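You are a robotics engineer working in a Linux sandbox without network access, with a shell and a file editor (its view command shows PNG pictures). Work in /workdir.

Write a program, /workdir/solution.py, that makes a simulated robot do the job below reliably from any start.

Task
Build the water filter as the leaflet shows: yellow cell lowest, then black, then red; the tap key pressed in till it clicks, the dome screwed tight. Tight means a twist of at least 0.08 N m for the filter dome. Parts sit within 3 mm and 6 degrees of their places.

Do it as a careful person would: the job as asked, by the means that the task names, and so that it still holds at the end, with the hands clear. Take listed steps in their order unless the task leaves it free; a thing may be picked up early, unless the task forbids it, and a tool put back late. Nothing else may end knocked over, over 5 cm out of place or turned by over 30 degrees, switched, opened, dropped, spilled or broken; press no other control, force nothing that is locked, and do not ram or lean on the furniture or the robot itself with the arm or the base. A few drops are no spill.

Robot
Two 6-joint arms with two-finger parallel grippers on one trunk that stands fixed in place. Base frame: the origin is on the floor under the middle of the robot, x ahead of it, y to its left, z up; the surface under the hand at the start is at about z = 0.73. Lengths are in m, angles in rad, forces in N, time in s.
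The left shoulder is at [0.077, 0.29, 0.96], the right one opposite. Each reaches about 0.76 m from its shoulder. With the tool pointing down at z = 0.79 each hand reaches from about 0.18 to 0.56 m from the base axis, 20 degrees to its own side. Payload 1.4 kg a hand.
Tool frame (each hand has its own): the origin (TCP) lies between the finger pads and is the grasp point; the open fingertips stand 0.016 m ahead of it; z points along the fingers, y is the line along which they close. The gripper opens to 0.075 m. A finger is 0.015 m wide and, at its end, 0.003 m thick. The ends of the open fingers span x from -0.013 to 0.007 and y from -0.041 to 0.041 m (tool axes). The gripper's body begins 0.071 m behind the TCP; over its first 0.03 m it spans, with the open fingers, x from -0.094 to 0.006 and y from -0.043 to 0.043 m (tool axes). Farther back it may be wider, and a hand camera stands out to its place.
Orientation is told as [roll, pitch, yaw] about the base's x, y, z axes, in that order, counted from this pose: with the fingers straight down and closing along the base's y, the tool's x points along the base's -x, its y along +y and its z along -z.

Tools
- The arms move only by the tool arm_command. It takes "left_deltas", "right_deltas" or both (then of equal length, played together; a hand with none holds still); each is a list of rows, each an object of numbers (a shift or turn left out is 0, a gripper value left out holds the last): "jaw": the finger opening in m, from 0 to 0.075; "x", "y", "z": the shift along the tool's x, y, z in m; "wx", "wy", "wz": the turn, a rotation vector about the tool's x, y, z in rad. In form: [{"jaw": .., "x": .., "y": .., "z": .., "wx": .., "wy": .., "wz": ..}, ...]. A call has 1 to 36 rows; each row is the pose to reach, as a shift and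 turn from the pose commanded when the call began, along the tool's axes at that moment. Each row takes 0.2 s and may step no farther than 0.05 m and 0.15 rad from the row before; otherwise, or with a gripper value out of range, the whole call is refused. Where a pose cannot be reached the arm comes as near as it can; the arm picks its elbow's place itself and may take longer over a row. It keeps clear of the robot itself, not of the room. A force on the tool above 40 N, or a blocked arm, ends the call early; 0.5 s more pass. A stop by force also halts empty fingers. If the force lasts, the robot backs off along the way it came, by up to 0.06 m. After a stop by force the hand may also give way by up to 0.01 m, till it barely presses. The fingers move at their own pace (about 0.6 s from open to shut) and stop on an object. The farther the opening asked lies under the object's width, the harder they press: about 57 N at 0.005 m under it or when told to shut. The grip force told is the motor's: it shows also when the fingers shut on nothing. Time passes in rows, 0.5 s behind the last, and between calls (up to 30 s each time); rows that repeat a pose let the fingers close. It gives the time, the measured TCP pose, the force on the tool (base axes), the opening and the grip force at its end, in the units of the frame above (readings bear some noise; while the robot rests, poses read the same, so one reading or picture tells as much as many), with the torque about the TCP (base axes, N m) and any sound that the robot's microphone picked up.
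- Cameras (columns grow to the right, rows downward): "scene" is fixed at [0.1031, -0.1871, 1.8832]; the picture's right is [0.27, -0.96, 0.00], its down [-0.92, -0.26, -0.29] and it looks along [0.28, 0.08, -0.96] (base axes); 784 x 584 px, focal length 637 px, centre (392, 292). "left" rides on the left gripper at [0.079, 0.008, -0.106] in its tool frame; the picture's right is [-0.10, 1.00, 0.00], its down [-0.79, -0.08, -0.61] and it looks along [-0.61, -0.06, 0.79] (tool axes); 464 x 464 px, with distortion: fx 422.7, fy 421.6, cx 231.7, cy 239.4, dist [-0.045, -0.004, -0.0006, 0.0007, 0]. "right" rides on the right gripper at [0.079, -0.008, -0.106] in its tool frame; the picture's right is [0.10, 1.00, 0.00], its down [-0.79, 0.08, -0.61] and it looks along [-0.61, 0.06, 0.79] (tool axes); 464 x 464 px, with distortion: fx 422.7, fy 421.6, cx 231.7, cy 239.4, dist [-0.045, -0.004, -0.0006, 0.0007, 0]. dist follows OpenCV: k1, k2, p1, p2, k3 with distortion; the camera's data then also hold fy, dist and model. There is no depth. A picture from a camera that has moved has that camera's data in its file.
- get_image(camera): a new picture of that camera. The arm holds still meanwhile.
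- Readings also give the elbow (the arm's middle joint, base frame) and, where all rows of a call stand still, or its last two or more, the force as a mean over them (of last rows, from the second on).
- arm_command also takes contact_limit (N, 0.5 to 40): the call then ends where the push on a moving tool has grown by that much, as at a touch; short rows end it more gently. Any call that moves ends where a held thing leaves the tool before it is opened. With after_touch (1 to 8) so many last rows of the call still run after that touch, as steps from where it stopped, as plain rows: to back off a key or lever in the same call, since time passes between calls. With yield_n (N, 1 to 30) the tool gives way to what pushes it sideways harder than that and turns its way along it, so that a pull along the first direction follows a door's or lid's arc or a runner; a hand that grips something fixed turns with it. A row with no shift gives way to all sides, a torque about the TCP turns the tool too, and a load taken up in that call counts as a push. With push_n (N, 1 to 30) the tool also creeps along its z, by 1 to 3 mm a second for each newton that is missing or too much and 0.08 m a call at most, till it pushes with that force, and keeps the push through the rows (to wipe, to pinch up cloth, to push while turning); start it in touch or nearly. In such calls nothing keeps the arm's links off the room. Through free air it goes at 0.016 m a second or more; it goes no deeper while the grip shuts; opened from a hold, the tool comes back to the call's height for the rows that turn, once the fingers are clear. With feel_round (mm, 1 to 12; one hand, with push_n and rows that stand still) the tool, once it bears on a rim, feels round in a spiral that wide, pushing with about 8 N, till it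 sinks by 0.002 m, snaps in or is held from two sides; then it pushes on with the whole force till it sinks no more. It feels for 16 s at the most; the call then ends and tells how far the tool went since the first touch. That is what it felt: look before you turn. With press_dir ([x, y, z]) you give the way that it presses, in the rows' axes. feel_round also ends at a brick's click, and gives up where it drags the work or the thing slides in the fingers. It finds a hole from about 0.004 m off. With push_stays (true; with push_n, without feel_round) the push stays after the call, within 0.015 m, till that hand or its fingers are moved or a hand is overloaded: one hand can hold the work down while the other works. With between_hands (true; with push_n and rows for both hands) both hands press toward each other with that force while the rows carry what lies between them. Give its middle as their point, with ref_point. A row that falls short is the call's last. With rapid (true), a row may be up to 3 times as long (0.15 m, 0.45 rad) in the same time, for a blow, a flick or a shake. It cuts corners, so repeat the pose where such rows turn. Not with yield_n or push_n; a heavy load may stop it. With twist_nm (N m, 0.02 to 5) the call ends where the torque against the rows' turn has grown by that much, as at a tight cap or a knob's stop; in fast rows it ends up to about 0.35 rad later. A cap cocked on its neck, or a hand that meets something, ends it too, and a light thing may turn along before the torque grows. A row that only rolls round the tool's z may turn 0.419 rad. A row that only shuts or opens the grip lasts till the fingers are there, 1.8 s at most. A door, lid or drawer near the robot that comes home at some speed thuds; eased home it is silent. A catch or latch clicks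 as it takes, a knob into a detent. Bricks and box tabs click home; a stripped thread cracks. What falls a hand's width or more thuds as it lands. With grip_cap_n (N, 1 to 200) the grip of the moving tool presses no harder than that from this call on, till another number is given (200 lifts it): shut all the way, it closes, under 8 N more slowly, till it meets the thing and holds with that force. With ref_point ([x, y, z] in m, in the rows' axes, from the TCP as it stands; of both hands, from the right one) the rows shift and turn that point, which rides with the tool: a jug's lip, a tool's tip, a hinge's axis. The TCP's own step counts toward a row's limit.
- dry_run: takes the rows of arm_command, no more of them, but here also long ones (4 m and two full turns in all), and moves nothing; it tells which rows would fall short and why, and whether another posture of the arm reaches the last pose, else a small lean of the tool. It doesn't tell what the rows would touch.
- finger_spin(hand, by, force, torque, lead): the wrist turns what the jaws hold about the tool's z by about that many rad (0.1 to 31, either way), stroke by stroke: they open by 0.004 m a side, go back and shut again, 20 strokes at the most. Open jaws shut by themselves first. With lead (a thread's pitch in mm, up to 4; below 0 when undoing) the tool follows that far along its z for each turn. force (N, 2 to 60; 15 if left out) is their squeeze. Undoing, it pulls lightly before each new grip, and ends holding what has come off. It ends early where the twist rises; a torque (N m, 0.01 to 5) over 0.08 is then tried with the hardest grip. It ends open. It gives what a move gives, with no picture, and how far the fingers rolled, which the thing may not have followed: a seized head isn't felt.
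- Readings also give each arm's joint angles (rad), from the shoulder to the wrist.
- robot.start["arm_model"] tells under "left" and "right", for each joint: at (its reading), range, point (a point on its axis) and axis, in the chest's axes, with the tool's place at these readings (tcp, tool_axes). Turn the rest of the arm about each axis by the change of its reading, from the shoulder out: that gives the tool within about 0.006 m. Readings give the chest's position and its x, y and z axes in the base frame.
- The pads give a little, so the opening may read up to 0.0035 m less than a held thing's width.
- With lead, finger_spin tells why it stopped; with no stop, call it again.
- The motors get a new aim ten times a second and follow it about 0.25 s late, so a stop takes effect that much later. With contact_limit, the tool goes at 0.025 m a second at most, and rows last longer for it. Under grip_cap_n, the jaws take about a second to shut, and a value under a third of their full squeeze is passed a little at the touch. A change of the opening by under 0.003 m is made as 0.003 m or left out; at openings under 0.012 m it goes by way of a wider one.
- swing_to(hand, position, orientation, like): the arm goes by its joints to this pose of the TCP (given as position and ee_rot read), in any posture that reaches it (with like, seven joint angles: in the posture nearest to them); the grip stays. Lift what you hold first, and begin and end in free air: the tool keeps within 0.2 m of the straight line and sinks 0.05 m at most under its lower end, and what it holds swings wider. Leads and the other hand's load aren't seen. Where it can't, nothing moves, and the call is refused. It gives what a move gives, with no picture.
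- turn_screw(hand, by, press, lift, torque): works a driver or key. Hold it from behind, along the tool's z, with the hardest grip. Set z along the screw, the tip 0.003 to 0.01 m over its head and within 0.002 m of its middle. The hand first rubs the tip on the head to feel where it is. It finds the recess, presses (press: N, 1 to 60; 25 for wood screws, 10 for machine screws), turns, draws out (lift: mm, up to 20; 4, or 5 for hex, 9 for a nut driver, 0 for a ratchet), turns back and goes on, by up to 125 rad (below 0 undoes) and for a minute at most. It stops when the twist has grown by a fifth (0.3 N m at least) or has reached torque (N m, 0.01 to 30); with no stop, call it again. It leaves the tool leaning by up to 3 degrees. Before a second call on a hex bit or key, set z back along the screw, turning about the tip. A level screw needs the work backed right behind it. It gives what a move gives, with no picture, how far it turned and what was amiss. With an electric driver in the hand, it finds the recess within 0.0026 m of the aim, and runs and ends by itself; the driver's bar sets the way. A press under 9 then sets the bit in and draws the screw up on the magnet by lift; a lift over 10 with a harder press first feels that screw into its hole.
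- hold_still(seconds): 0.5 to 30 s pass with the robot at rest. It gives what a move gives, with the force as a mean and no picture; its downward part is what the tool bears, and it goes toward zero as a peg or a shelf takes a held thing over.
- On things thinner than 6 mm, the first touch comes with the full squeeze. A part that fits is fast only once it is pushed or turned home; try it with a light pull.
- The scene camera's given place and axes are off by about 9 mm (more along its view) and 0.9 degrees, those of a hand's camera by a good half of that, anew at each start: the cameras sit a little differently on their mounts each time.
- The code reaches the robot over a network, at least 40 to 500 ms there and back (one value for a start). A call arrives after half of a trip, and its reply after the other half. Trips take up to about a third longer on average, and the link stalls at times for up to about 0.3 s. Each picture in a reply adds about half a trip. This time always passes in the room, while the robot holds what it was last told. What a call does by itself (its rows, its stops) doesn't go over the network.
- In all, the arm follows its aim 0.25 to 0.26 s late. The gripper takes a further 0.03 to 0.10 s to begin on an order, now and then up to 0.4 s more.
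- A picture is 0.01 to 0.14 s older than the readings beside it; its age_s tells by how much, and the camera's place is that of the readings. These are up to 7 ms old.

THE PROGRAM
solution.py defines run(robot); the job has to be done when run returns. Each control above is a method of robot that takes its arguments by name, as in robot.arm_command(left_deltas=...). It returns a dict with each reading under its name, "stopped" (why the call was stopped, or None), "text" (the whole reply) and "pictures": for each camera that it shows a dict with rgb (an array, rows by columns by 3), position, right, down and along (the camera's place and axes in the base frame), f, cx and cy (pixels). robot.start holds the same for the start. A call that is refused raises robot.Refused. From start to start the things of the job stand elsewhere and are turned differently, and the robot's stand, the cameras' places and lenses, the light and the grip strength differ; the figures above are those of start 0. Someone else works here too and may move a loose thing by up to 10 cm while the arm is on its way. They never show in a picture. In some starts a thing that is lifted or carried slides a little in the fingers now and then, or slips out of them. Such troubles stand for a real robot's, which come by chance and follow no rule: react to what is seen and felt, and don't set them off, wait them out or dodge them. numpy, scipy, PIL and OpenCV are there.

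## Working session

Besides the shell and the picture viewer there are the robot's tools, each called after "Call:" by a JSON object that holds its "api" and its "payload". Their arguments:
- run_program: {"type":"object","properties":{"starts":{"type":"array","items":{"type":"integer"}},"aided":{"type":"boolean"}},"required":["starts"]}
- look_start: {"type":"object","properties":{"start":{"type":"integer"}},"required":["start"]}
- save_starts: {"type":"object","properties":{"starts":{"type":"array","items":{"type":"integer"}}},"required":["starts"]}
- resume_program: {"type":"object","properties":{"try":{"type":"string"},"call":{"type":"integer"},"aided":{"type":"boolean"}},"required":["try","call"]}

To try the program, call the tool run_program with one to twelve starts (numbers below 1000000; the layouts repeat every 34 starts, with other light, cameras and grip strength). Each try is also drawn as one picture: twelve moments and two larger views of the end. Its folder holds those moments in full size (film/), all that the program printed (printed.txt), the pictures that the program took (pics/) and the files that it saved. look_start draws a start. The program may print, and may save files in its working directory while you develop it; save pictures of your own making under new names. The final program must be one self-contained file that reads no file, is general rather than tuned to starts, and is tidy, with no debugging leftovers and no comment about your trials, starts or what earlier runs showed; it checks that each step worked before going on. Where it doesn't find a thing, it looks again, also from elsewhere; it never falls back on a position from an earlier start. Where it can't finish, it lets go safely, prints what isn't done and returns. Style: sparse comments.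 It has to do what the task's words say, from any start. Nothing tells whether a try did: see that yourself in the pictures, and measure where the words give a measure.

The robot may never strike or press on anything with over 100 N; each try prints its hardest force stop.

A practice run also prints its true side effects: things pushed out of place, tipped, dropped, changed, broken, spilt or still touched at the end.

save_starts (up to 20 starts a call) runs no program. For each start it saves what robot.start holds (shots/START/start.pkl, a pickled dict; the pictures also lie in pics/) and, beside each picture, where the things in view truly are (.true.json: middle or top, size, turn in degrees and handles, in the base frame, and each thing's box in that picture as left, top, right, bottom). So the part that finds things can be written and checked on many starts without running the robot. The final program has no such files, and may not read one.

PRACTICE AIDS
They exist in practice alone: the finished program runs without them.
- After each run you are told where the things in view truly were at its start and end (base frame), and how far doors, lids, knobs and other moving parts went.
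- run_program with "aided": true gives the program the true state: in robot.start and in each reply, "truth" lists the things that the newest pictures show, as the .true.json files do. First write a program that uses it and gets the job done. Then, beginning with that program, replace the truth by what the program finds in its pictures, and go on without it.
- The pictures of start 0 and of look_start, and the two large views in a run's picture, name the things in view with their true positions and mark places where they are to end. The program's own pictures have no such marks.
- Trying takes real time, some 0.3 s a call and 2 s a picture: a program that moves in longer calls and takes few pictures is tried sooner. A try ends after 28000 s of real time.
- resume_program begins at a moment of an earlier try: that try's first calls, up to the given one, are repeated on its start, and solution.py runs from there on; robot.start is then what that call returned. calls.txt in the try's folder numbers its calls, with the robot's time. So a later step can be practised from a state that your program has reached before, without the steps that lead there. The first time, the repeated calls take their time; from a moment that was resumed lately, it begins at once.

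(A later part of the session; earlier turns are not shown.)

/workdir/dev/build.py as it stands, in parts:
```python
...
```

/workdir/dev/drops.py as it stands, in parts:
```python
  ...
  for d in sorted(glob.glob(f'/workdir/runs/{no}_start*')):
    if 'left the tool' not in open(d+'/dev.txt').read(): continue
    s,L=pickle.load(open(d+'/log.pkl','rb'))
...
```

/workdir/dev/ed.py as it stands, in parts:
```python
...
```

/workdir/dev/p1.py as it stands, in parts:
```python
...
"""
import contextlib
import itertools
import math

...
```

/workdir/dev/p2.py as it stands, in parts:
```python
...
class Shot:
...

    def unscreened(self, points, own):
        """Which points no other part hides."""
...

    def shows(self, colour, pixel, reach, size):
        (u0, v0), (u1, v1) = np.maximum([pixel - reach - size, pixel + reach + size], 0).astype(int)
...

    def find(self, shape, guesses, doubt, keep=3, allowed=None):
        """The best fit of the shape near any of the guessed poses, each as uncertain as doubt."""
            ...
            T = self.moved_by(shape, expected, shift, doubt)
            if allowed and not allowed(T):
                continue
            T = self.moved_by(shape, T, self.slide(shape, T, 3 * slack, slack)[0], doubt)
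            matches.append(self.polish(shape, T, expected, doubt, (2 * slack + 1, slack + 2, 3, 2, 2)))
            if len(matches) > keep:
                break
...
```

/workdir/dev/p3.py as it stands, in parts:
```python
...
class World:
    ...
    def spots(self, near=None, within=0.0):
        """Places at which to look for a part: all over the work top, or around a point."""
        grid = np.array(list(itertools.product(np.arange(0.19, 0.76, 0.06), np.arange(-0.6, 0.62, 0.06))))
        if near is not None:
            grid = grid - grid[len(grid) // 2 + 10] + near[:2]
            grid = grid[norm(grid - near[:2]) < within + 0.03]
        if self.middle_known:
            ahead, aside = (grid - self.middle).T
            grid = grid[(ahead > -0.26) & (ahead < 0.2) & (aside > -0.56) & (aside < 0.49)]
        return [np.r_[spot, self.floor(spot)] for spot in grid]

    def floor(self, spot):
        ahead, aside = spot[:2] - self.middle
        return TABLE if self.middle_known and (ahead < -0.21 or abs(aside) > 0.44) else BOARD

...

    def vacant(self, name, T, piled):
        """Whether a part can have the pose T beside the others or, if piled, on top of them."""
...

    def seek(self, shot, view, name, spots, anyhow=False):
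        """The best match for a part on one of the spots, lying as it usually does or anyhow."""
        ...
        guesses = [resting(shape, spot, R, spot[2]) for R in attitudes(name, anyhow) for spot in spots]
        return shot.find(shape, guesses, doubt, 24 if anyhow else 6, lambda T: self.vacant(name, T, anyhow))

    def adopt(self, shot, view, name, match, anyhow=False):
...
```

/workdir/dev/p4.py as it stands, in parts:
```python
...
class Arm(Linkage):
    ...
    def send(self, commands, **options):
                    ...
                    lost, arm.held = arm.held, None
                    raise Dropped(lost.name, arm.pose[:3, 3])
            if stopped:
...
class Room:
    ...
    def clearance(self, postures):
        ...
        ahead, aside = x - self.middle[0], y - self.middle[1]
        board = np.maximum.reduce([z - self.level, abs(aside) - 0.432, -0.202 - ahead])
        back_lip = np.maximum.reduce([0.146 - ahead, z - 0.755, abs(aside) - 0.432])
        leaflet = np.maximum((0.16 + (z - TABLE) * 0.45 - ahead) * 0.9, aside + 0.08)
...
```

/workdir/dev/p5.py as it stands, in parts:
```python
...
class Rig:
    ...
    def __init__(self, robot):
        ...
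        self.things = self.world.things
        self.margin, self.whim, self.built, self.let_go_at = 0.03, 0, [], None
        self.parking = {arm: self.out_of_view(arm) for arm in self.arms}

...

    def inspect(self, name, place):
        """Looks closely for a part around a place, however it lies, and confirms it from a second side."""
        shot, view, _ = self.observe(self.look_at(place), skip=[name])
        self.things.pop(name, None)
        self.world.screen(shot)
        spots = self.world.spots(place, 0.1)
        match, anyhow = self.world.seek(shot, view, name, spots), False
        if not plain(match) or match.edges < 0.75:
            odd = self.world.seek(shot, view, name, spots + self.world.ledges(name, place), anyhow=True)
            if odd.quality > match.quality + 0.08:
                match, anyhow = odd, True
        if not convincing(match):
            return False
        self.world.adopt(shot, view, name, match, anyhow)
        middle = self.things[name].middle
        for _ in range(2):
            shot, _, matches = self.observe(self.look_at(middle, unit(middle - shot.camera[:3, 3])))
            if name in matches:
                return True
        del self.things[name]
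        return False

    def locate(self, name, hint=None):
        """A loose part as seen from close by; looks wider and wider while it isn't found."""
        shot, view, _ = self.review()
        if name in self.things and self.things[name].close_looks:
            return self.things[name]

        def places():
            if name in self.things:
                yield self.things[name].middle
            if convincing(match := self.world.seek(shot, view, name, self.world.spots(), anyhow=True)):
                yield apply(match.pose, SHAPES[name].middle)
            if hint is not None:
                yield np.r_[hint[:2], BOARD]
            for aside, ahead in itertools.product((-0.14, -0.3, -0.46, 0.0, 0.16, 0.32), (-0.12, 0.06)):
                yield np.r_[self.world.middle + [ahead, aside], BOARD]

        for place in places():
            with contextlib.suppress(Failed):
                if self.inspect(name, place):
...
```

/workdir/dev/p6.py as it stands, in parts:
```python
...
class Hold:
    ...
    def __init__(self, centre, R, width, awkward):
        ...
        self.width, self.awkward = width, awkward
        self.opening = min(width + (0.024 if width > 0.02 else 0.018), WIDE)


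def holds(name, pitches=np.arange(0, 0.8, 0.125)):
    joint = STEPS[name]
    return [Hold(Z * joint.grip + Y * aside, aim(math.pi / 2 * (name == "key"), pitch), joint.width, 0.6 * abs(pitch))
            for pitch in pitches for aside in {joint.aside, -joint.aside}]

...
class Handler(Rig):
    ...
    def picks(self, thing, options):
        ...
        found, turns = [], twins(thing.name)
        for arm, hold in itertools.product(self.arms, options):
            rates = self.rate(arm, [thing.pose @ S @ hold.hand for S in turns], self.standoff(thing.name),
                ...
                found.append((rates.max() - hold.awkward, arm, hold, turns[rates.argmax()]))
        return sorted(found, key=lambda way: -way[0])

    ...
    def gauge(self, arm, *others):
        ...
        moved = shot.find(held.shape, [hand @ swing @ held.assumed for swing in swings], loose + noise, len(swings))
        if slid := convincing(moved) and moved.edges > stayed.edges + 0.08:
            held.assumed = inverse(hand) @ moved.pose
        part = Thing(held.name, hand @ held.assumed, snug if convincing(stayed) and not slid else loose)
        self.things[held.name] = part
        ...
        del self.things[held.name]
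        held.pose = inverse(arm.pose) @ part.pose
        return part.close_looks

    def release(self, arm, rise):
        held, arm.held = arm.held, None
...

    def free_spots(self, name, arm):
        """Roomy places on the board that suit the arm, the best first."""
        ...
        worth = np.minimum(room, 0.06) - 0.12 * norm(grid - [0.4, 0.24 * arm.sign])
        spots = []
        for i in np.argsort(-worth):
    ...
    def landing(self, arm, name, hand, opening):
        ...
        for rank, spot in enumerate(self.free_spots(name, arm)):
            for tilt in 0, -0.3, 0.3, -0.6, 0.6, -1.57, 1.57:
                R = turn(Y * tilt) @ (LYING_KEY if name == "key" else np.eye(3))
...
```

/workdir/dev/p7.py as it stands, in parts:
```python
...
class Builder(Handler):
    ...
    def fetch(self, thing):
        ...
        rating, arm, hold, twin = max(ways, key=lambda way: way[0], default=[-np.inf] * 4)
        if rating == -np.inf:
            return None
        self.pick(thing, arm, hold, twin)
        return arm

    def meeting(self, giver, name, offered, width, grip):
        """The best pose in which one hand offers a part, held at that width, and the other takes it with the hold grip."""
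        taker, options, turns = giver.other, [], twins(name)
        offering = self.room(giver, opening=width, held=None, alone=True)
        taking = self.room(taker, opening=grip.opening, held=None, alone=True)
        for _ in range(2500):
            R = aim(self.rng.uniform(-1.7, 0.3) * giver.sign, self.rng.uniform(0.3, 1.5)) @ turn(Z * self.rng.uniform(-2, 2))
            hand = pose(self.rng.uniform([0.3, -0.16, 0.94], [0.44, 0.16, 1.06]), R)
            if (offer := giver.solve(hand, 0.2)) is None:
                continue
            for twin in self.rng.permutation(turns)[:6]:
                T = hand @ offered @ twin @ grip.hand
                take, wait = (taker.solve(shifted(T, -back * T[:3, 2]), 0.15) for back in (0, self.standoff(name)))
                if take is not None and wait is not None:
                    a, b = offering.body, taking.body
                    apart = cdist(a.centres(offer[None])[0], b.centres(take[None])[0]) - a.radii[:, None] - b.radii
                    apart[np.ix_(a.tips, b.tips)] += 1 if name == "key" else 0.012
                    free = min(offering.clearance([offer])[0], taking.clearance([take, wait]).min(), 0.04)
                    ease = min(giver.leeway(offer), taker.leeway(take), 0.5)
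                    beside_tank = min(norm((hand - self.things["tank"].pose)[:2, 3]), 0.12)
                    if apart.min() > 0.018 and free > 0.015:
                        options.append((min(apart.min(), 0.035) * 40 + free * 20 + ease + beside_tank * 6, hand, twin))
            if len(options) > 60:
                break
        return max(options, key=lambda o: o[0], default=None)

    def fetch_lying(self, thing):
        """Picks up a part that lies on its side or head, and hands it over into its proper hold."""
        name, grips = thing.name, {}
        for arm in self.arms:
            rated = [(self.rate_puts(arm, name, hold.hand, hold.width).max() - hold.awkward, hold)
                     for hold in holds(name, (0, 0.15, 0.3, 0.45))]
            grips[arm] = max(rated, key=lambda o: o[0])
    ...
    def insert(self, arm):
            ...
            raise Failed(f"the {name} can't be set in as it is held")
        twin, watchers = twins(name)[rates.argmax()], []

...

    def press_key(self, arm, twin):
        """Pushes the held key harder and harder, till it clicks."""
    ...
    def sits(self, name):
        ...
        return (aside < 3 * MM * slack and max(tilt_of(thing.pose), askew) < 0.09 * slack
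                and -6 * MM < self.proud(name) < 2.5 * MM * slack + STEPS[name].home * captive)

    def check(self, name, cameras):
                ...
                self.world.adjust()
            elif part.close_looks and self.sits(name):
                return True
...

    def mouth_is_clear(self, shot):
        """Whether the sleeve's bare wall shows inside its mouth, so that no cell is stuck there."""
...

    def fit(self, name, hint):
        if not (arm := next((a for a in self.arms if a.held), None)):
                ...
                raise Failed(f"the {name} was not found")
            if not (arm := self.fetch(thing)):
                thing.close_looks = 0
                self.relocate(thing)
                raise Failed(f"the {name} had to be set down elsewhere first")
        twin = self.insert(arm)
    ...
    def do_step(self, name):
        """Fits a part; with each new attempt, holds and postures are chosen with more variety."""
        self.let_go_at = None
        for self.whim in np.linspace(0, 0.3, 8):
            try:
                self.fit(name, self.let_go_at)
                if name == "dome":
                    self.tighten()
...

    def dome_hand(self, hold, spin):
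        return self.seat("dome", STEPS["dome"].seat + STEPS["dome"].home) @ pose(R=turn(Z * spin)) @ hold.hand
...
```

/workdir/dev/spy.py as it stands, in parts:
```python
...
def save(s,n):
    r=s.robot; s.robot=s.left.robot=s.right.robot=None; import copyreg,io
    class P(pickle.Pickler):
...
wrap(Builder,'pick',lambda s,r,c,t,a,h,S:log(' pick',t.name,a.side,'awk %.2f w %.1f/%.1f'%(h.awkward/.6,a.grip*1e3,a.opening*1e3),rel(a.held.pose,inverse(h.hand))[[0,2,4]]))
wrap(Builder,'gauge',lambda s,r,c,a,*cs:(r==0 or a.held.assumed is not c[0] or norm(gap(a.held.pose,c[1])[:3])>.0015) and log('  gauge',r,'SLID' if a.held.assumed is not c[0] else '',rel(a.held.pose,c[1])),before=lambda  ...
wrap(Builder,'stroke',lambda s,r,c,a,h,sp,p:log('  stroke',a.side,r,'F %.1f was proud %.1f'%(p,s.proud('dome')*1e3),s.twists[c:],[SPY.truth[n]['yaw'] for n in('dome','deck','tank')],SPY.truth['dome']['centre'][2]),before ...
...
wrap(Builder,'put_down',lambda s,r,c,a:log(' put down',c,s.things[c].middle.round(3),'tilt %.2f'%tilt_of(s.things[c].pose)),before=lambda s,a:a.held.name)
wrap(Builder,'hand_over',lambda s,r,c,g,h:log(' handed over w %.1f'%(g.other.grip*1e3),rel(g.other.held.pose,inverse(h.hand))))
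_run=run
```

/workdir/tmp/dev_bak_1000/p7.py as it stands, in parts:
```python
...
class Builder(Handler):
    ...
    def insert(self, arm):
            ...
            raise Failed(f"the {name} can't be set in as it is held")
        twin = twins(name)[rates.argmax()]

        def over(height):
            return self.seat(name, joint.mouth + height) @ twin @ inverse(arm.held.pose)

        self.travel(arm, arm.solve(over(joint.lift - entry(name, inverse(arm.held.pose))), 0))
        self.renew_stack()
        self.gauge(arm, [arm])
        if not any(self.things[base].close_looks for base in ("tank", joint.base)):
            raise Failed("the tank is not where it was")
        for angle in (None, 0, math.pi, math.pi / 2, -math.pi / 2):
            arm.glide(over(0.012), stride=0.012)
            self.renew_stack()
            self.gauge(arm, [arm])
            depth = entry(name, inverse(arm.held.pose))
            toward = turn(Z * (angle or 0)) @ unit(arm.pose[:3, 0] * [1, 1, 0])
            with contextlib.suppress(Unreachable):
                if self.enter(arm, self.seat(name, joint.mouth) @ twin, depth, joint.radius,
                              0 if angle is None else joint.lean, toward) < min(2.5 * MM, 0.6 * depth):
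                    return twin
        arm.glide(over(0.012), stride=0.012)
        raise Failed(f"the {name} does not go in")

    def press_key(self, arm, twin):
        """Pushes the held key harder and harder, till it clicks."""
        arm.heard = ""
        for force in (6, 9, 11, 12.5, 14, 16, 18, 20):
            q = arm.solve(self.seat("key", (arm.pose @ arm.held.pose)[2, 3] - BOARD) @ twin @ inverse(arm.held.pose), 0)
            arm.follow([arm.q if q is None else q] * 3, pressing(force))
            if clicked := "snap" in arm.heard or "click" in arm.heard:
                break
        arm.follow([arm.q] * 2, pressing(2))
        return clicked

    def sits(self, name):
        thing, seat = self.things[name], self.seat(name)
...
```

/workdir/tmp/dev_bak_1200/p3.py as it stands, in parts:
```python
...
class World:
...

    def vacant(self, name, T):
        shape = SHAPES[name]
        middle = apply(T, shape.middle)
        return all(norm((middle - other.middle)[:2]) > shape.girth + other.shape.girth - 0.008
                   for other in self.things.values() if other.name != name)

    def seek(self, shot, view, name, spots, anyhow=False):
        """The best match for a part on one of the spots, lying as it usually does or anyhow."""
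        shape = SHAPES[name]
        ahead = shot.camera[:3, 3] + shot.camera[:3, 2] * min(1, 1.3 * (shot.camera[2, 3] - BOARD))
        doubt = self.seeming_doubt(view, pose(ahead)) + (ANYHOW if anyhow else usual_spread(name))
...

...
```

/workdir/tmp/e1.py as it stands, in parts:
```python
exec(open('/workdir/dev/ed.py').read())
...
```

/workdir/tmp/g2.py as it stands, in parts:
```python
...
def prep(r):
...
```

View /workdir/tmp/s.png

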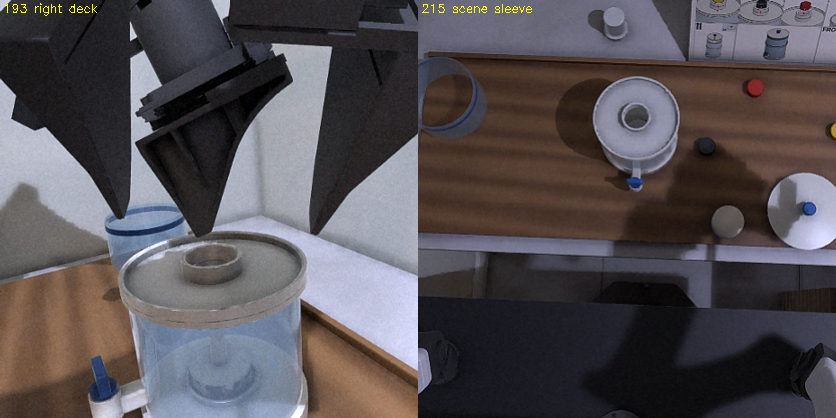

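```bash
cd /workdir && cat > tmp/e2.py <<'EOF'
exec(open('/workdir/dev/ed.py').read())
# --- changes in the scene picture
sub('p2','''    def shows(self, colour''','''    def changes(self, before, shape):
        """The places that have taken on one of the shape's colours since an earlier shot of the same camera."""
        change = self.tones - before.tones
        changed = (abs(change - np.median(change, (0, 1))).max(2) > 0.2) & (self.masked + before.masked == 0)
        heat, places = cv2.GaussianBlur(changed * self.colours[shape.colours].max(0), (0, 0), 5), []
        while heat.max() > 0.12 and len(places) < 3:
            pixel = cv2.minMaxLoc(heat)[3]
            cv2.circle(heat, pixel, 40, 0, -1)
            ray = self.camera[:3, :3] @ np.r_[(pixel - self.centre) / self.focal, 1]
            places.append(self.camera[:3, 3] + ray * (BOARD + 0.02 - self.camera[2, 3]) / ray[2])
        return places

    def shows(self, colour''')
sub('p2','''            if allowed and not allowed(T):
                continue
''','''            if not allowed(T, 0.012):
                continue
''')
sub('p2','''keep=3, allowed=None):''','''keep=3, allowed=lambda T, leniency: True):''')
sub('p2','''            matches.append(self.polish(shape, T, expected, doubt, (2 * slack + 1, slack + 2, 3, 2, 2)))
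''','''            match = self.polish(shape, T, expected, doubt, (2 * slack + 1, slack + 2, 3, 2, 2))
            matches.append(match if allowed(match.pose, 0.007) else Match(None))
''')
sub('p3','(ahead < 0.2)','(ahead < 0.28)')
sub('p3','np.arange(0.19, 0.76, 0.06)','np.arange(0.19, 0.82, 0.06)')
sub('p3','grid - grid[len(grid) // 2 + 10] + near[:2]','grid - grid[len(grid) // 2] + near[:2]')
sub('p3','(ahead < -0.21 or abs(aside) > 0.44)','(abs(ahead + 0.02) > 0.19 or abs(aside) > 0.44)')
cut('p3','''    def vacant(''','''    def seek(''','''    def vacant(self, name, T):
        """Whether a part with the pose T stands beside all the others."""
        middle = apply(T, SHAPES[name].middle)
        return all(norm((middle - other.middle)[:2]) > SHAPES[name].girth + other.shape.girth - 0.008
                   for other in self.things.values() if other.name != name)

    def possible(self, name, T, leniency):
        """Whether a part can have the pose T without sinking into the floor or another part, or posing as one."""
        shape = SHAPES[name]
        points, middle = apply(T, np.vstack([shape.hull, shape.middle])), apply(T, shape.middle)
        return points[:, 2].min() > self.floor(middle) - leniency and all(
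            norm((middle - other.middle)[:2]) > 0.01 and other.shape.distance(apply(inverse(other.pose), points)).min() > -leniency
            for other in self.things.values() if other.name != name and norm(middle - other.middle) < 0.2)

''')
sub('p3','''        return shot.find(shape, guesses, doubt, 24 if anyhow else 6, lambda T: self.vacant(name, T, anyhow))
''','''        if anyhow:
            return shot.find(shape, guesses, doubt, 30, lambda T, leniency: self.possible(name, T, leniency))
        return shot.find(shape, guesses, doubt, 6, lambda T, _: self.vacant(name, T))

    def search(self, shot, view, name, place):
        """The best match for a part around a place, and whether it lies otherwise than usual."""
        self.screen(shot)
        spots = self.spots(place, 0.08)
        usual = self.seek(shot, view, name, spots)
        if plain(usual) and usual.edges > 0.75:
            return usual, False
        odd = self.seek(shot, view, name, spots + self.ledges(name, place), anyhow=True)
        return (odd, True) if odd.quality > usual.quality + 0.08 or not convincing(usual) else (usual, False)
''')
sub('p4','''abs(aside) - 0.432, -0.202 - ahead])
        back_lip = np.maximum.reduce([0.146 - ahead, z''','''abs(aside) - 0.432, abs(ahead + 0.02) - 0.182])
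        back_lip = np.maximum.reduce([abs(ahead - 0.154) - 0.008, z''')
cut('p5','''    def inspect(''',None,'''    def inspect(self, name, place):
        """Looks closely for a part around a place, however it lies, till a look from another side bears it out."""
        self.things.pop(name, None)
        sight = None
        for _ in range(4):
            shot, view, matches = self.observe(self.look_at(place, sight))
            seen = matches.get(name)
            if seen and seen.edges > 0.75:
                return True
            rival, anyhow = self.world.search(shot, view, name, place)
            if seen and seen.quality > rival.quality - 0.04:
                return True
            if convincing(rival):
                self.world.adopt(shot, view, name, rival, anyhow)
                place = self.things[name].middle
            elif name not in self.things:
                break
            sight = unit(place - shot.camera[:3, 3])
        self.things.pop(name, None)
        return False

    def locate(self, name, hint=None):
        """A loose part as seen from close by; looks wider and wider while it isn't found."""
        shot, _, _ = self.review()
        self.first_shot = self.first_shot or shot
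        if name in self.things and self.things[name].close_looks:
            return self.things[name]
        places = [self.things[name].middle] if name in self.things else []
        for place in shot.changes(self.first_shot, SHAPES[name]):
            if all(norm(place - other) > 0.04 for other in places):
                places.append(place)
        centre = np.r_[(self.world.middle if hint is None else hint)[:2], BOARD]
        grid = [np.r_[self.world.middle + [ahead, aside], BOARD]
                for ahead in (-0.14, 0.02, 0.16) for aside in (-0.46, -0.3, -0.14, 0, 0.16, 0.32)]
        for place in [*places, centre, *sorted(grid, key=lambda spot: norm(spot - centre))]:
            with contextlib.suppress(Failed):
                if self.inspect(name, place):
                    return self.things[name]
        return None
''')
sub('p5','''        self.margin, self.whim, self.built, self.let_go_at = 0.03, 0, [], None
''','''        self.margin, self.whim, self.built = 0.03, 0, []
        self.let_go_at = self.first_shot = None
''')
sub('p4','raise Dropped(lost.name, arm.pose[:3, 3])','raise Dropped(lost.name, (arm.pose @ lost.pose)[:3, 3])')
# --- narrower openings, shove, put down anyhow
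sub('p6','''        self.opening = min(width + (0.024 if width > 0.02 else 0.018), WIDE)
''','''        self.opening = min(width + (0.024 if width > 0.02 else 0.018), WIDE)

    def narrowed(self):
        hold = copy.copy(self)
        hold.opening, hold.awkward = self.width + 0.011, self.awkward + 0.5
        return hold
''')
sub('p1','import contextlib\n','import contextlib\nimport copy\n')
cut('p6','''        for arm, hold in itertools.product(self.arms, options):''','''        return sorted(found''','''        for arm, roomy in itertools.product(self.arms, options):
            for hold in (roomy, roomy.narrowed()):
                rates = self.rate(arm, [thing.pose @ S @ hold.hand for S in turns], self.standoff(thing.name),
                                  opening=hold.opening, snug=[thing.name])
                if rates.max() > -np.inf:
                    found.append((rates.max() - hold.awkward, arm, hold, turns[rates.argmax()]))
                    break
''')
cut('p6','''    def free_spots(''','''        spots = []''','''    def roominess(self, name, spots):
        """The gap that a part on each of the spots has to the other parts and to the board's edges."""
        ahead, aside = (spots - self.world.middle).T
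        gaps = [norm(spots - t.middle[:2]) - (t.shape.radius + t.shape.girth) / 2
                for t in self.things.values() if t.name != name]
        return np.min([*gaps, ahead + 0.185, 0.14 - ahead, 0.42 - abs(aside)], 0) - SHAPES[name].radius

    def free_spots(self, name, arm):
        """Roomy places on the board that suit the arm, the best first."""
        grid = self.world.middle + list(itertools.product(np.arange(-0.16, 0.11, 0.025), np.arange(-0.38, 0.39, 0.025)))
        room = self.roominess(name, grid)
        worth = np.minimum(room, 0.06) - 0.12 * norm(grid - [0.4, 0.24 * arm.sign])
''')
sub('p6','for tilt in 0, -0.3, 0.3, -0.6, 0.6, -1.57, 1.57:','for tilt in 0, -0.3, 0.3, -0.6, 0.6, -1.57, 1.57, -2.3, 2.3, math.pi:')
sub('p6','''        if rating == -np.inf:
            raise Failed(f"the {name} lies where it can't be taken")
        self.pick(thing, arm, hold, twin)
        self.put_down(arm)
''','''        if rating == -np.inf:
            return self.shove(thing)
        self.pick(thing, arm, hold, twin)
        self.put_down(arm)

    def shove(self, thing):
        """Pushes a part that can't be grasped where it lies towards more room, with shut fingers."""
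        name, hull, best = thing.name, apply(thing.pose, thing.shape.hull), (-np.inf, None, None)
        bottom, top = hull[:, 2].min(), hull[:, 2].max()
        for arm in self.arms if bottom < BOARD + 0.007 else ():
            beside, past = (self.room(arm, opening=0, alone=True, snug=[name], ignore=i) for i in ((), [name]))
            for yaw, spin, heading in self.rng.uniform(-math.pi, math.pi, (5000, 3)):
                R, way = aim(yaw, self.rng.uniform(0, 1.2)) @ turn(Z * spin), turn(Z * heading) @ X
                now, soon, then = self.roominess(name, (thing.middle + np.outer([0, 0.015, 0.05], way))[:, :2])
                if soon < now - MM or then < now + 5 * MM:
                    continue
                tip = thing.middle + way * (((hull - thing.middle) @ way).min() - 0.01)
                tip[2] = self.rng.uniform(bottom + 0.005, min(top - 0.004, bottom + 0.02))
                start = pose(tip - 0.016 * R[:, 2], R)
                hands = [shifted(start, step) for step in (0.04 * unit(Z - R[:, 2]), 0, 0.03 * way, 0.06 * way)]
                if all(q is not None for q in [arm.solve(T, 0.08) for T in hands[::-1]]):
                    postures = [arm.solve(T) for T in hands]
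                    if (free := min(beside.clearance(postures[:2]).min(), past.clearance(postures[2:]).min())) > 4 * MM:
                        best = max(best, (min(then, 0.04) + 2 * min(free, 0.012), arm, hands), key=lambda way: way[0])
        _, arm, hands = best
        if not arm:
            raise Failed(f"the {name} lies where it can't be taken")
        self.park(arm.other)
        arm.set_jaw(0, 4)
        self.travel(arm, arm.solve(hands[0], 0))
        self.observe(arm)
        arm.settle(hands[1], unit((hands[0] - hands[1])[:3, 3]), 2 * MM)
        del self.things[name]
        self.let_go_at = thing.middle
        arm.glide(hands[-1], stride=0.006)
        arm.glide(hands[2], shifted(hands[2], (hands[0] - hands[1])[:3, 3]))
''')
# --- slides, two-camera measures
sub('p6','''        if slid := convincing(moved) and moved.edges > stayed.edges + 0.08:
            held.assumed = inverse(hand) @ moved.pose
''','''        if slid := (convincing(moved) and moved.shown > 0.3 and moved.edges > stayed.edges + 0.08
                    and norm(apply(inverse(hand) @ moved.pose @ inverse(held.assumed), 0.01 * Z) - 0.01 * Z) < 0.015):
            held.assumed = inverse(hand) @ moved.pose
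''')
sub('p6','''        held.pose = inverse(arm.pose) @ part.pose
''','''        held.pose = inverse(arm.pose) @ part.pose
        if part.close_looks > 1:
            held.assumed = held.pose
''')
cut('p7','''        twin, watchers = twins(name)[rates.argmax()], []''','''    def press_key(''','''        twin = twins(name)[rates.argmax()]

        def over(height):
            return self.seat(name, joint.mouth + height) @ twin @ inverse(arm.held.pose)

        def measure(watched):
            """Measures part and mouth together, if need be with the other hand watching. Tells if it sees the tank."""
            watchers = []
            if watched:
                with contextlib.suppress(Failed):
                    self.watch(arm.other, self.seat(name, joint.mouth)[:3, 3])
                    watchers.append(arm.other)
            self.renew_stack()
            self.gauge(arm, *watchers)
            return any(self.things[base].close_looks for base in ("tank", *self.built))

        self.park(arm.other)
        self.travel(arm, arm.solve(over(joint.lift - entry(name, inverse(arm.held.pose))), 0))
        if not measure(name in WATCHED) and not measure(True):
            raise Failed("the tank is not where it was")
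        for attempt, angle in enumerate((None, 0, None, math.pi, math.pi / 2, -math.pi / 2)):
            arm.glide(over(0.012), stride=0.012)
            measure(attempt > 0)
            if attempt > 0:
                self.park(arm.other)
            depth = entry(name, inverse(arm.held.pose))
            toward = turn(Z * (angle or 0)) @ unit(arm.pose[:3, 0] * [1, 1, 0])
            with contextlib.suppress(Unreachable):
                if self.enter(arm, self.seat(name, joint.mouth) @ twin, depth, joint.radius,
                              0 if angle is None else joint.lean, toward) < min(3 * MM, 0.6 * depth):
                    return twin
        arm.glide(over(0.012), stride=0.012)
        raise Failed(f"the {name} does not go in")

''')
sub('p7','''                and -6 * MM < self.proud(name) < 2.5''','''                and self.proud(name) < 2.5''')
cut('p7','''            elif part.close_looks and self.sits(name):''','''    def mouth_is_clear''','''            if seen := part.close_looks and self.proud(name) > -3.5 * MM:
                if name not in SUNK and self.sits(name):
                    return True
        if not seen:
            del self.things[name]
        return False

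''')
cut('p7','''    def fit(self, name, hint):''','''            if not (arm := self.fetch(thing)):''','''    def fit(self, name):
        if not (arm := next((a for a in self.arms if a.held), None)):
            hint, self.let_go_at = self.let_go_at, None
            astray = np.inf if hint is None else norm((hint - self.seat(name)[:3, 3])[:2])
            if astray < 0.025 and name not in SUNK and self.check(name, []):
                return
            if not (thing := self.locate(name, hint)):
                if (astray < 0.06 or name not in SUNK) and self.check(name, []):
                    return
                raise Failed(f"the {name} was not found")
''')
sub('p7','had to be set down elsewhere first','had to be moved first')
sub('p7','''        self.let_go_at = None
        for self.whim in np.linspace(0, 0.3, 8):
            try:
                self.fit(name, self.let_go_at)
''','''        self.let_go_at = self.first_shot = None
        for self.whim in np.linspace(0, 0.4, 12):
            try:
                self.fit(name)
''')
sub('spy',"wrap(Builder,'hand_over'","wrap(Builder,'shove',lambda s,r,c,t:log(' shoved',t.name,c,tru(t.name)),before=lambda s,t:tru(t.name))\nwrap(Builder,'hand_over'")
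sub('spy',"r=s.robot; s.robot=s.left.robot=s.right.robot=None;","r=s.robot; s.first_shot=s.robot=s.left.robot=s.right.robot=None;")
sub('spy',"(r==0 or a.held.assumed is not c[0] or norm(gap(a.held.pose,c[1])[:3])>.0015) and log('  gauge',r,'SLID' if a.held.assumed is not c[0] else ''","(r==0 or a.held.assumed is not c[0] and r<2 or norm(gap(a.held.pose,c[1])[:3])>.0015) and log('  gauge',r,'SLID' if a.held.assumed is not c[0] and r<2 else ''")
EOF
python tmp/e2.py && python dev/build.py x8 && sed -n 40,80p dev/lib.py && grep -n "def check" -A 22 dev/p7.py
```

```text
2188 lines
        if l['call']=='arm_command' and h+'_deltas' in l['args']:
            rows=[T@pose([r[c] for c in 'xyz'],turn([r['w'+c] for c in 'xyz'])) for r in l['args'][h+'_deltas']]; T=P(l) if l['stopped'] else rows[-1]
            out.append(dict(i=i,tag=l['tag'],cmd=np.array([K.solve_nominal(r) for r in rows]),q=K.solve_nominal(P(l)),l=l))
    return out
def fitsheet(run,idx,cols=4,scale=1,out='/workdir/tmp/s.png',only=None):
    s,L=pickle.load(open(f'/workdir/runs/{run}/log.pkl','rb')); F=pickle.load(open(f'/workdir/runs/{run}/fits.pkl','rb')); ims=[]
    for i in idx:
        cam,p=next(iter(L[i]['pictures'].items())); sh=Shot(p,np.eye(4)); it=[]; txt=[]
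        for f in F:
            if f[0]==i and f[1] and (not only or f[1] in only):
                sh.masked=np.unpackbits(f[7])[:sh.masked.size].reshape(sh.masked.shape); it.append((SHAPES[f[1]],f[2],'')); txt.append('%s %.2f %.2f %.2f'%(f[1],*f[3:6]))
        im=draw(sh,p['rgb'],it,scale)
        if cam=='scene': im=cv2.resize(im[int(100*scale):int(564*scale),int(120*scale):int(584*scale)],(round(464*scale),)*2)
        else: im=im[::-1,::-1].copy()
        for k,t in enumerate([f'{i} {cam} {L[i]["tag"]}']+txt): cv2.putText(im,t,(3,12+12*k),0,.4,(0,255,255),1)
        ims.append(im)
    while len(ims)%cols: ims.append(ims[0]*0)
    if os.path.exists(out): os.remove(out)
    cv2.imwrite(out,np.vstack([np.hstack(ims[k:k+cols]) for k in range(0,len(ims),cols)]))
def pics(run,tag=None):
    s,L=pickle.load(open(f'/workdir/runs/{run}/log.pkl','rb')); return [i for i,l in enumerate(L) if l.get('pictures') and (tag is None or l['tag']==tag)]
231:    def check(self, name, cameras):
232-        """Tells by sight whether a part that was let go at its seat sits there. If not, it is noted where it is seen."""
233-        seat = self.seat(name, STEPS["red"].seat if name in SUNK else None)
234-        for camera in [*cameras, None, None]:
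235-            self.renew_stack()
236-            part = self.things[name] = Thing(name, seat, doubt_of(2 * MM, 3 * MM, 0.04, 0.06))
237-            shot, view, matches = self.observe(camera or self.look_at(part.middle, steep=0.7), skip=SUNK)
238-            if name in SUNK:
239-                if "sleeve" in matches and self.mouth_is_clear(shot):
240-                    return True
241-                self.world.recognise(shot, view, part)
242-                self.world.adjust()
243-            if seen := part.close_looks and self.proud(name) > -3.5 * MM:
244-                if name not in SUNK and self.sits(name):
245-                    return True
246-        if not seen:
247-            del self.things[name]
248-        return False
249-
250-    def mouth_is_clear(self, shot):
251-        """Whether the sleeve's bare wall shows inside its mouth, so that no cell is stuck there."""
252-        mouth = self.seat("red", STEPS["red"].mouth)[:3, 3]
253-        away = unit((mouth - shot.camera[:3, 3]) * [1, 1, 0])
```

```bash
cd /workdir && cat > tmp/e3.py <<'EOF'
exec(open('/workdir/dev/ed.py').read())
cut('p7','''    def fit(self, name):''','''    def dome_hand(''','''    def fit(self, name):
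        """Sets a part in, wherever it is by now."""
        if not (arm := next((a for a in self.arms if a.held), None)):
            hint, self.let_go_at = self.let_go_at, None
            astray = np.inf if hint is None else norm((hint - self.seat(name)[:3, 3])[:2])
            at_seat = astray < 0.025 and (name not in SUNK or name in self.things)
            if at_seat and self.check(name, []):
                return
            if not (at_seat and name in self.things or self.locate(name, hint)):
                if (astray < 0.06 or name not in SUNK) and self.check(name, []):
                    return
            if not (thing := self.things.get(name)):
                raise Failed(f"the {name} was not found")
            if not (arm := self.fetch(thing)):
                thing.close_looks = 0
                self.relocate(thing)
                raise Failed(f"the {name} had to be moved first")
        twin = self.insert(arm)
        clicked = name == "key" and self.press_key(arm, twin)
        self.release(arm, STEPS[name].lift)
        if not (self.check(name, [arm.other if name in WATCHED else arm]) or clicked):
            raise Failed(f"the {name} does not sit right")

    def persist(self, action, *arguments):
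        """Repeats an action till it works, choosing holds and postures with more variety each time."""
        for self.whim in np.linspace(0, 0.4, 12):
            try:
                return action(*arguments)
            except Failed as trouble:
                print(f"{trouble}; trying again")
                if isinstance(trouble, Dropped):
                    self.let_go_at = trouble.place
                self.recover()
        raise Failed("too many attempts failed")

    def do_step(self, name):
        self.let_go_at = self.first_shot = None
        self.persist(self.fit, name)
        if name == "dome":
            self.persist(self.tighten)
        self.built.append(name)
        self.renew_stack()

''')
sub('p7','''            if seen := part.close_looks and self.proud(name) > -3.5 * MM:
                if name not in SUNK and self.sits(name):
                    return True
''','''            seen = part.close_looks and self.proud(name) > -3.5 * MM
            if seen and name not in SUNK and self.sits(name):
                return True
''')
EOF
python tmp/e3.py && python dev/build.py x8 && cat >> dev/lib.py <<'EOF'
def loadstate(run,step):
    class U(pickle.Unpickler):
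        def persistent_load(_,i): return globals()[i]
        def find_class(s,mod,name): return globals()[name] if name in('Shot',) else super().find_class(mod,name)
    s=U(open(f'/workdir/runs/{run}/state_{step}.pkl','rb')).load(); s.whim=0; s.first_shot=None
    for t in list(s.things.values())+[x[0] for v in s.world.views for x in v.sightings if x[0]]: t.shape=SHAPES[t.name]
    return s
EOF
cat > tmp/c1.py <<'EOF'
exec(open('/workdir/dev/lib.py').read())
import re
for run in sorted(glob.glob('/workdir/runs/017_*')):
    s,L=pickle.load(open(run+'/log.pkl','rb')); F=pickle.load(open(run+'/fits.pkl','rb')); out=[]
    b=loadstate(run.split('/')[-1],'case'); cam=b.world.camera(View())[0]
    def shot(i):
        sh=Shot(L[i]['pictures']['scene'],cam); f=[f for f in F if f[0]==i]
        if f: sh.masked=np.unpackbits(f[0][7])[:sh.masked.size].reshape(sh.masked.shape)
        return sh
    sc=[i for i,l in enumerate(L) if 'scene' in l.get('pictures',{}) and any(f[0]==i for f in F)]
    for l in open(run+'/dev.txt'):
        m=re.match(r'\[(\d+) .*FORCED DROP (\w+)',l)
        if m:
            i,n=int(m[1]),m[2]; a=min(k for k in sc if L[k]['tag']==n); c=min(k for k in sc if k>i)
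            tr=[t['centre'] for k in range(i-2,c+1) for t in L[k].get('truth',[]) if SHORT.get(t['name'])==n][-1]
            out.append((n,[round(norm((p-tr)[:2])*1e3) for p in shot(c).changes(shot(a),SHAPES[n])]))
    print(run[-2:],out)
EOF
python tmp/c1.py
```

```text
2193 lines
40 [('key', [8, 654]), ('case', [3, 670])]
41 [('key', [9]), ('case', [12, 588, 670]), ('deck', [59, 36, 69]), ('sleeve', [14, 440, 615]), ('yellow', [6]), ('black', [5, 394, 289]), ('red', [5]), ('dome', [5, 693, 784]), ('ring', [81, 60, 166]), ('lid', [37, 44, 68])]
46 [('key', [4]), ('case', [470, 423, 570]), ('deck', [64, 32, 72]), ('sleeve', [15, 485, 974]), ('yellow', [2]), ('black', [2, 399, 386]), ('red', [5]), ('dome', [10, 814, 721]), ('ring', [89, 47, 164]), ('lid', [41, 39, 44])]
48 [('key', [10]), ('case', [6]), ('deck', [30, 68, 68]), ('sleeve', [638, 459, 560])]
53 [('key', [12]), ('case', [3, 308, 494]), ('deck', [67, 25, 553]), ('sleeve', [61, 365, 513]), ('yellow', [5]), ('black', [2, 295, 310]), ('red', [1]), ('dome', [11, 596, 586]), ('ring', [78, 707, 277]), ('lid', [123, 638, 536])]
57 [('key', [16, 298]), ('case', [10, 215, 213]), ('deck', [47, 50, 54]), ('sleeve', [39, 589, 685])]
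```

```bash
cd /workdir && cat > tmp/e4.py <<'EOF'
exec(open('/workdir/dev/ed.py').read())
cut('p3','''        if self.middle_known:
            ahead, aside = (grid''','''    def floor(''','''        return [np.r_[spot, self.floor(spot)] for spot in grid if self.on_top(spot)]

    def on_top(self, spot):
        ahead, aside = spot[:2] - self.middle
        return not self.middle_known or -0.26 < ahead < 0.28 and -0.56 < aside < 0.49

''')
sub('p2','and len(places) < 3:','and len(places) < 12:')
sub('p5','''            if all(norm(place - other) > 0.04 for other in places):
                places.append(place)
        centre = np.r_[(self.world.middle if hint is None else hint)[:2], BOARD]
''','''            if self.world.on_top(place) and all(norm(place - other) > 0.06 for other in places):
                places.append(place)
        centre = np.r_[(self.world.middle if hint is None else hint)[:2], BOARD]
''')
sub('p5','[*places, centre,','[*places[:3], centre,')
EOF
python tmp/e4.py; cat >> dev/lib.py <<'EOF'
_LOGS={}
def goto(b,run,i):
    "sets the arms to the readings before call i and lets get_image return that call's picture"
    if run not in _LOGS: _LOGS[run]=pickle.load(open(f'/workdir/runs/{run}/log.pkl','rb'))
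    s,L=_LOGS[run]
    for l in L[max(0,i-12):i]:
        if 't' in l:
            for a in b.arms: a.read(l)
    class R:
        def get_image(s,camera): return L[i]
    b.robot=R(); cam=next(iter(L[i]['pictures'])); T={}
    for l in [s]+L[:i+1]: T.update({SHORT[t['name']]:t for t in l.get('truth',[]) if t['name'] in SHORT})
    return {'left':b.left,'right':b.right,'scene':None}[cam],T
EOF
cat > tmp/c2.py <<'EOF'
exec(open('/workdir/dev/lib.py').read())
# run step idx...: search for the step's part around its true place
run,n=sys.argv[1:3]
for i in map(int,sys.argv[3:]):
    i=max(k for k in pics(run) if k<i)
    b=loadstate(run,n); b.things.pop(n,None); arm,T=goto(b,run,i); shot,view,m=b.observe(arm); t=time.time()
    place=np.array(T[n]['centre']) if not os.environ.get('P') else np.array(eval(os.environ['P']))
    match,odd=b.world.search(shot,view,n,place)
    print(run,i,n,odd,convincing(match),'%.2f %.2f %.2f'%(match.edges,match.colour,match.shown),match.pose is not None and ('tilt %.0f'%math.degrees(tilt_of(match.pose)),((apply(match.pose,SHAPES[n].middle)-b.things['tank'].middle-T[n]['centre']+T['tank']['centre']+[.019,0,0])*1e3).round()),'true tilt',T[n]['tilt'],'%.0fs'%(time.time()-t))
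EOF
(python tmp/c2.py 017_start40 case 118 120; P='[.334,-.148,.742]' python tmp/c2.py 017_start57 sleeve 228 231) & (python tmp/c2.py 017_start48 sleeve 336 339; python tmp/c2.py 017_start46 sleeve 243 245); wait
```

```text
017_start40 117 case True True 0.83 0.74 1.00 ('tilt 19', array([-0., -1., -1.])) true tilt 18 9s
017_start40 119 case True True 0.82 0.68 1.00 ('tilt 18', array([-1., -1., -2.])) true tilt 18 7s
017_start48 334 sleeve True True 0.79 0.50 0.94 ('tilt 157', array([-102.,  -56.,  151.])) true tilt 86 9s
017_start48 338 sleeve True True 0.67 0.85 1.00 ('tilt 82', array([-1.,  2., -0.])) true tilt 86 13s
017_start57 226 sleeve True False 0.35 0.74 0.62 ('tilt 77', array([-467., -155.,   -3.])) true tilt 180 10s
017_start57 230 sleeve True False 0.31 0.86 0.76 ('tilt 9', array([-400., -236.,   12.])) true tilt 180 9s
017_start46 242 sleeve True True 0.64 0.68 0.65 ('tilt 180', array([-7.,  2.,  5.])) true tilt 180 8s
017_start46 244 sleeve True True 0.62 0.50 1.00 ('tilt 178', array([-2., -1.,  3.])) true tilt 180 9s
```

```bash
cd /workdir && python - <<'EOF'
exec(open('/workdir/dev/ed.py').read())
sub('p2','''    def unscreened(self''','''    def mask_edges(self, shape, T):
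        _, pixels, _, ok = self.outline(shape, T)
        for pixel in pixels[ok & self.in_picture(pixels)]:
            cv2.circle(self.masked, pixel.round().astype(int).tolist(), 3, 1, -1)
        self.cache.clear()

    def unscreened(self''')
sub('p3','''        odd = self.seek(shot, view, name, spots + ''','''        for other in self.things.values():
            if other.name != name:
                shot.mask_edges(other.shape, other.pose)
        odd = self.seek(shot, view, name, spots + ''')
EOF
cat > tmp/mc.py <<'EOF'
exec(open('/workdir/dev/lib.py').read())
import collections
class Got(BaseException): pass
def stop(tag):
    def f(*a,**k): raise Got(tag)
    return f
n=sys.argv[1]; tilts=eval(sys.argv[2]); rng=np.random.default_rng(1); C=collections.Counter(); bad=[]; t0=time.time()
runs=[r.split('/')[-1] for r in sorted(glob.glob('/workdir/runs/015_*'))]
for k in range(int(sys.argv[3])):
    b=loadstate(runs[k%len(runs)],n); old=b.things.pop(n); tilt=tilts[k%len(tilts)]
    while 1:
        p=old.middle+rng.uniform(0,.7)*(b.things['tank'].middle-old.middle)+rng.normal(0,.06,3)
        T=resting(SHAPES[n],p,turn(Z*rng.uniform(-3.14,3.14))@turn(Y*math.radians(tilt)),b.world.floor(p)); H=apply(T,SHAPES[n].hull); ah=H[:,0]-b.world.middle[0]
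        if ah.min()>-.2 and abs(p[1]-b.world.middle[1])<.41 and (ah.max()<.146 or ah.min()>.162) and ah.max()<.26 and b.world.vacant(n,T) and min(t.shape.distance(apply(inverse(t.pose),H)).min() for t in b.things.values())>0: break
    th=b.things[n]=Thing(n,T,ANYHOW); stage='fetch'
    b.pick=stop('pick'); b.park=stop('shove')
    try:
        b.fetch(th); stage='relocate'; b.relocate(th)
    except Got as g: r=stage+' '+g.args[0]
    except Failed: r='FAIL'
    C[tilt,r]+=1
    if r=='FAIL' or 'shove' in r: bad.append((r[-5:],tilt,((th.middle-b.things['tank'].middle)[:2]*1e3).round().tolist(),round(b.world.middle[0],2)))
print(n,dict(C),'%.0fs'%(time.time()-t0)); print(bad)
EOF
(python tmp/c2.py 017_start48 sleeve 336 339;python tmp/c2.py 017_start40 case 118; python tmp/mc.py sleeve [86,180,86] 36) & (python tmp/mc.py dome [97,0,160] 24;  python tmp/mc.py black [0,90] 24;  python tmp/mc.py key [108] 24; python tmp/mc.py case [90,0] 16); wait
```

```text
017_start48 334 sleeve True False 0.17 0.58 0.50 ('tilt 47', array([-130., -117.,   34.])) true tilt 86 9s
017_start48 338 sleeve True True 0.66 0.90 0.90 ('tilt 82', array([-1.,  2., -0.])) true tilt 86 13s
017_start40 117 case True True 0.83 0.74 1.00 ('tilt 19', array([-0., -1., -1.])) true tilt 18 9s
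dome {(97, 'FAIL'): 1, (0, 'fetch pick'): 8, (160, 'relocate pick'): 2, (97, 'fetch pick'): 5, (160, 'FAIL'): 1, (160, 'fetch pick'): 5, (97, 'relocate shove'): 1, (97, 'relocate pick'): 1} 133s
[('FAIL', 97, [-144.0, -32.0], np.float64(0.42)), ('FAIL', 160, [201.0, -299.0], np.float64(0.42)), ('shove', 97, [-140.0, -8.0], np.float64(0.44))]
black {(0, 'fetch pick'): 12, (90, 'relocate pick'): 11, (90, 'relocate shove'): 1} 31s
[('shove', 90, [-172.0, -80.0], np.float64(0.44))]
sleeve {(86, 'fetch pick'): 20, (180, 'fetch pick'): 6, (86, 'relocate pick'): 4, (180, 'relocate pick'): 6} 131s
[]
key {(108, 'fetch pick'): 20, (108, 'relocate pick'): 4} 20s
[]
case {(90, 'FAIL'): 1, (0, 'fetch pick'): 8, (90, 'fetch pick'): 7} 25s
[('FAIL', 90, [75.0, 109.0], np.float64(0.42))]
```

```bash
cd /workdir && cat > dev/lint.py <<'EOF'
# crude checks: undefined globals, unknown attributes, unused definitions, long lines
import ast,symtable,builtins,glob,re,sys
src=''.join(open(f).read() for f in sorted(glob.glob('/workdir/dev/p[0-9].py'))); tree=ast.parse(src); top=symtable.symtable(src,'s','exec')
G={s.get_name() for s in top.get_symbols() if s.is_assigned() or s.is_imported() or s.is_namespace()}|set(dir(builtins))
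def walk(t):
    for s in t.get_symbols():
        if s.is_global() and s.is_referenced() and s.get_name() not in G: print('undefined',s.get_name(),t.get_name())
        if t.get_type()=='function' and s.is_local() and not s.is_referenced() and not s.is_parameter() and s.get_name()!='_' and not any(s.get_name() in [x.get_name() for x in c.get_symbols()] for c in t.get_children()): print('unused local',s.get_name(),t.get_name())
    for c in t.get_children(): walk(c)
walk(top)
D={n.name for n in ast.walk(tree) if isinstance(n,(ast.FunctionDef,ast.ClassDef))}|{n.attr for n in ast.walk(tree) if isinstance(n,ast.Attribute) and isinstance(n.ctx,ast.Store)}|{n.id for c in ast.walk(tree) if isinstance(c,ast.ClassDef) for a in c.body if isinstance(a,ast.Assign) for n in ast.walk(a) if isinstance(n,ast.Name)}
for n in ast.walk(tree):
    if isinstance(n,ast.Attribute) and ast.unparse(n.value) in('self','self.world','shot','arm','thing','hold','joint','giver','taker') and n.attr not in D: print('unknown attr',n.attr,n.lineno)
for d in D|{g for g in G if g not in dir(builtins)}:
    if len(re.findall(r'\b'+d+r'\b',src))<2 and d not in('run',): print('unused',d)
print('longest line',max(map(len,src.split('\n'))),'lines',src.count('\n'))
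EOF
python dev/lint.py; sed -i 's/^STRESS=.*/STRESS=["key","case","sleeve","yellow","red","dome"]/' dev/x8.py; python dev/build.py x8
```

```text
unused local light __init__
unused local mixed __init__
unused local strength maps
unused local angle maps
unused local kernel maps
unused local known __init__
unused local joint holds
unused local height odd_holds
unused local width odd_holds
unused local pads gauge
unused local spot landing
unused local R landing
unused local start shove
unused local goal rate_puts
unused local away mouth_is_clear
unused wrench
longest line 134 lines 2077
2203 lines
```

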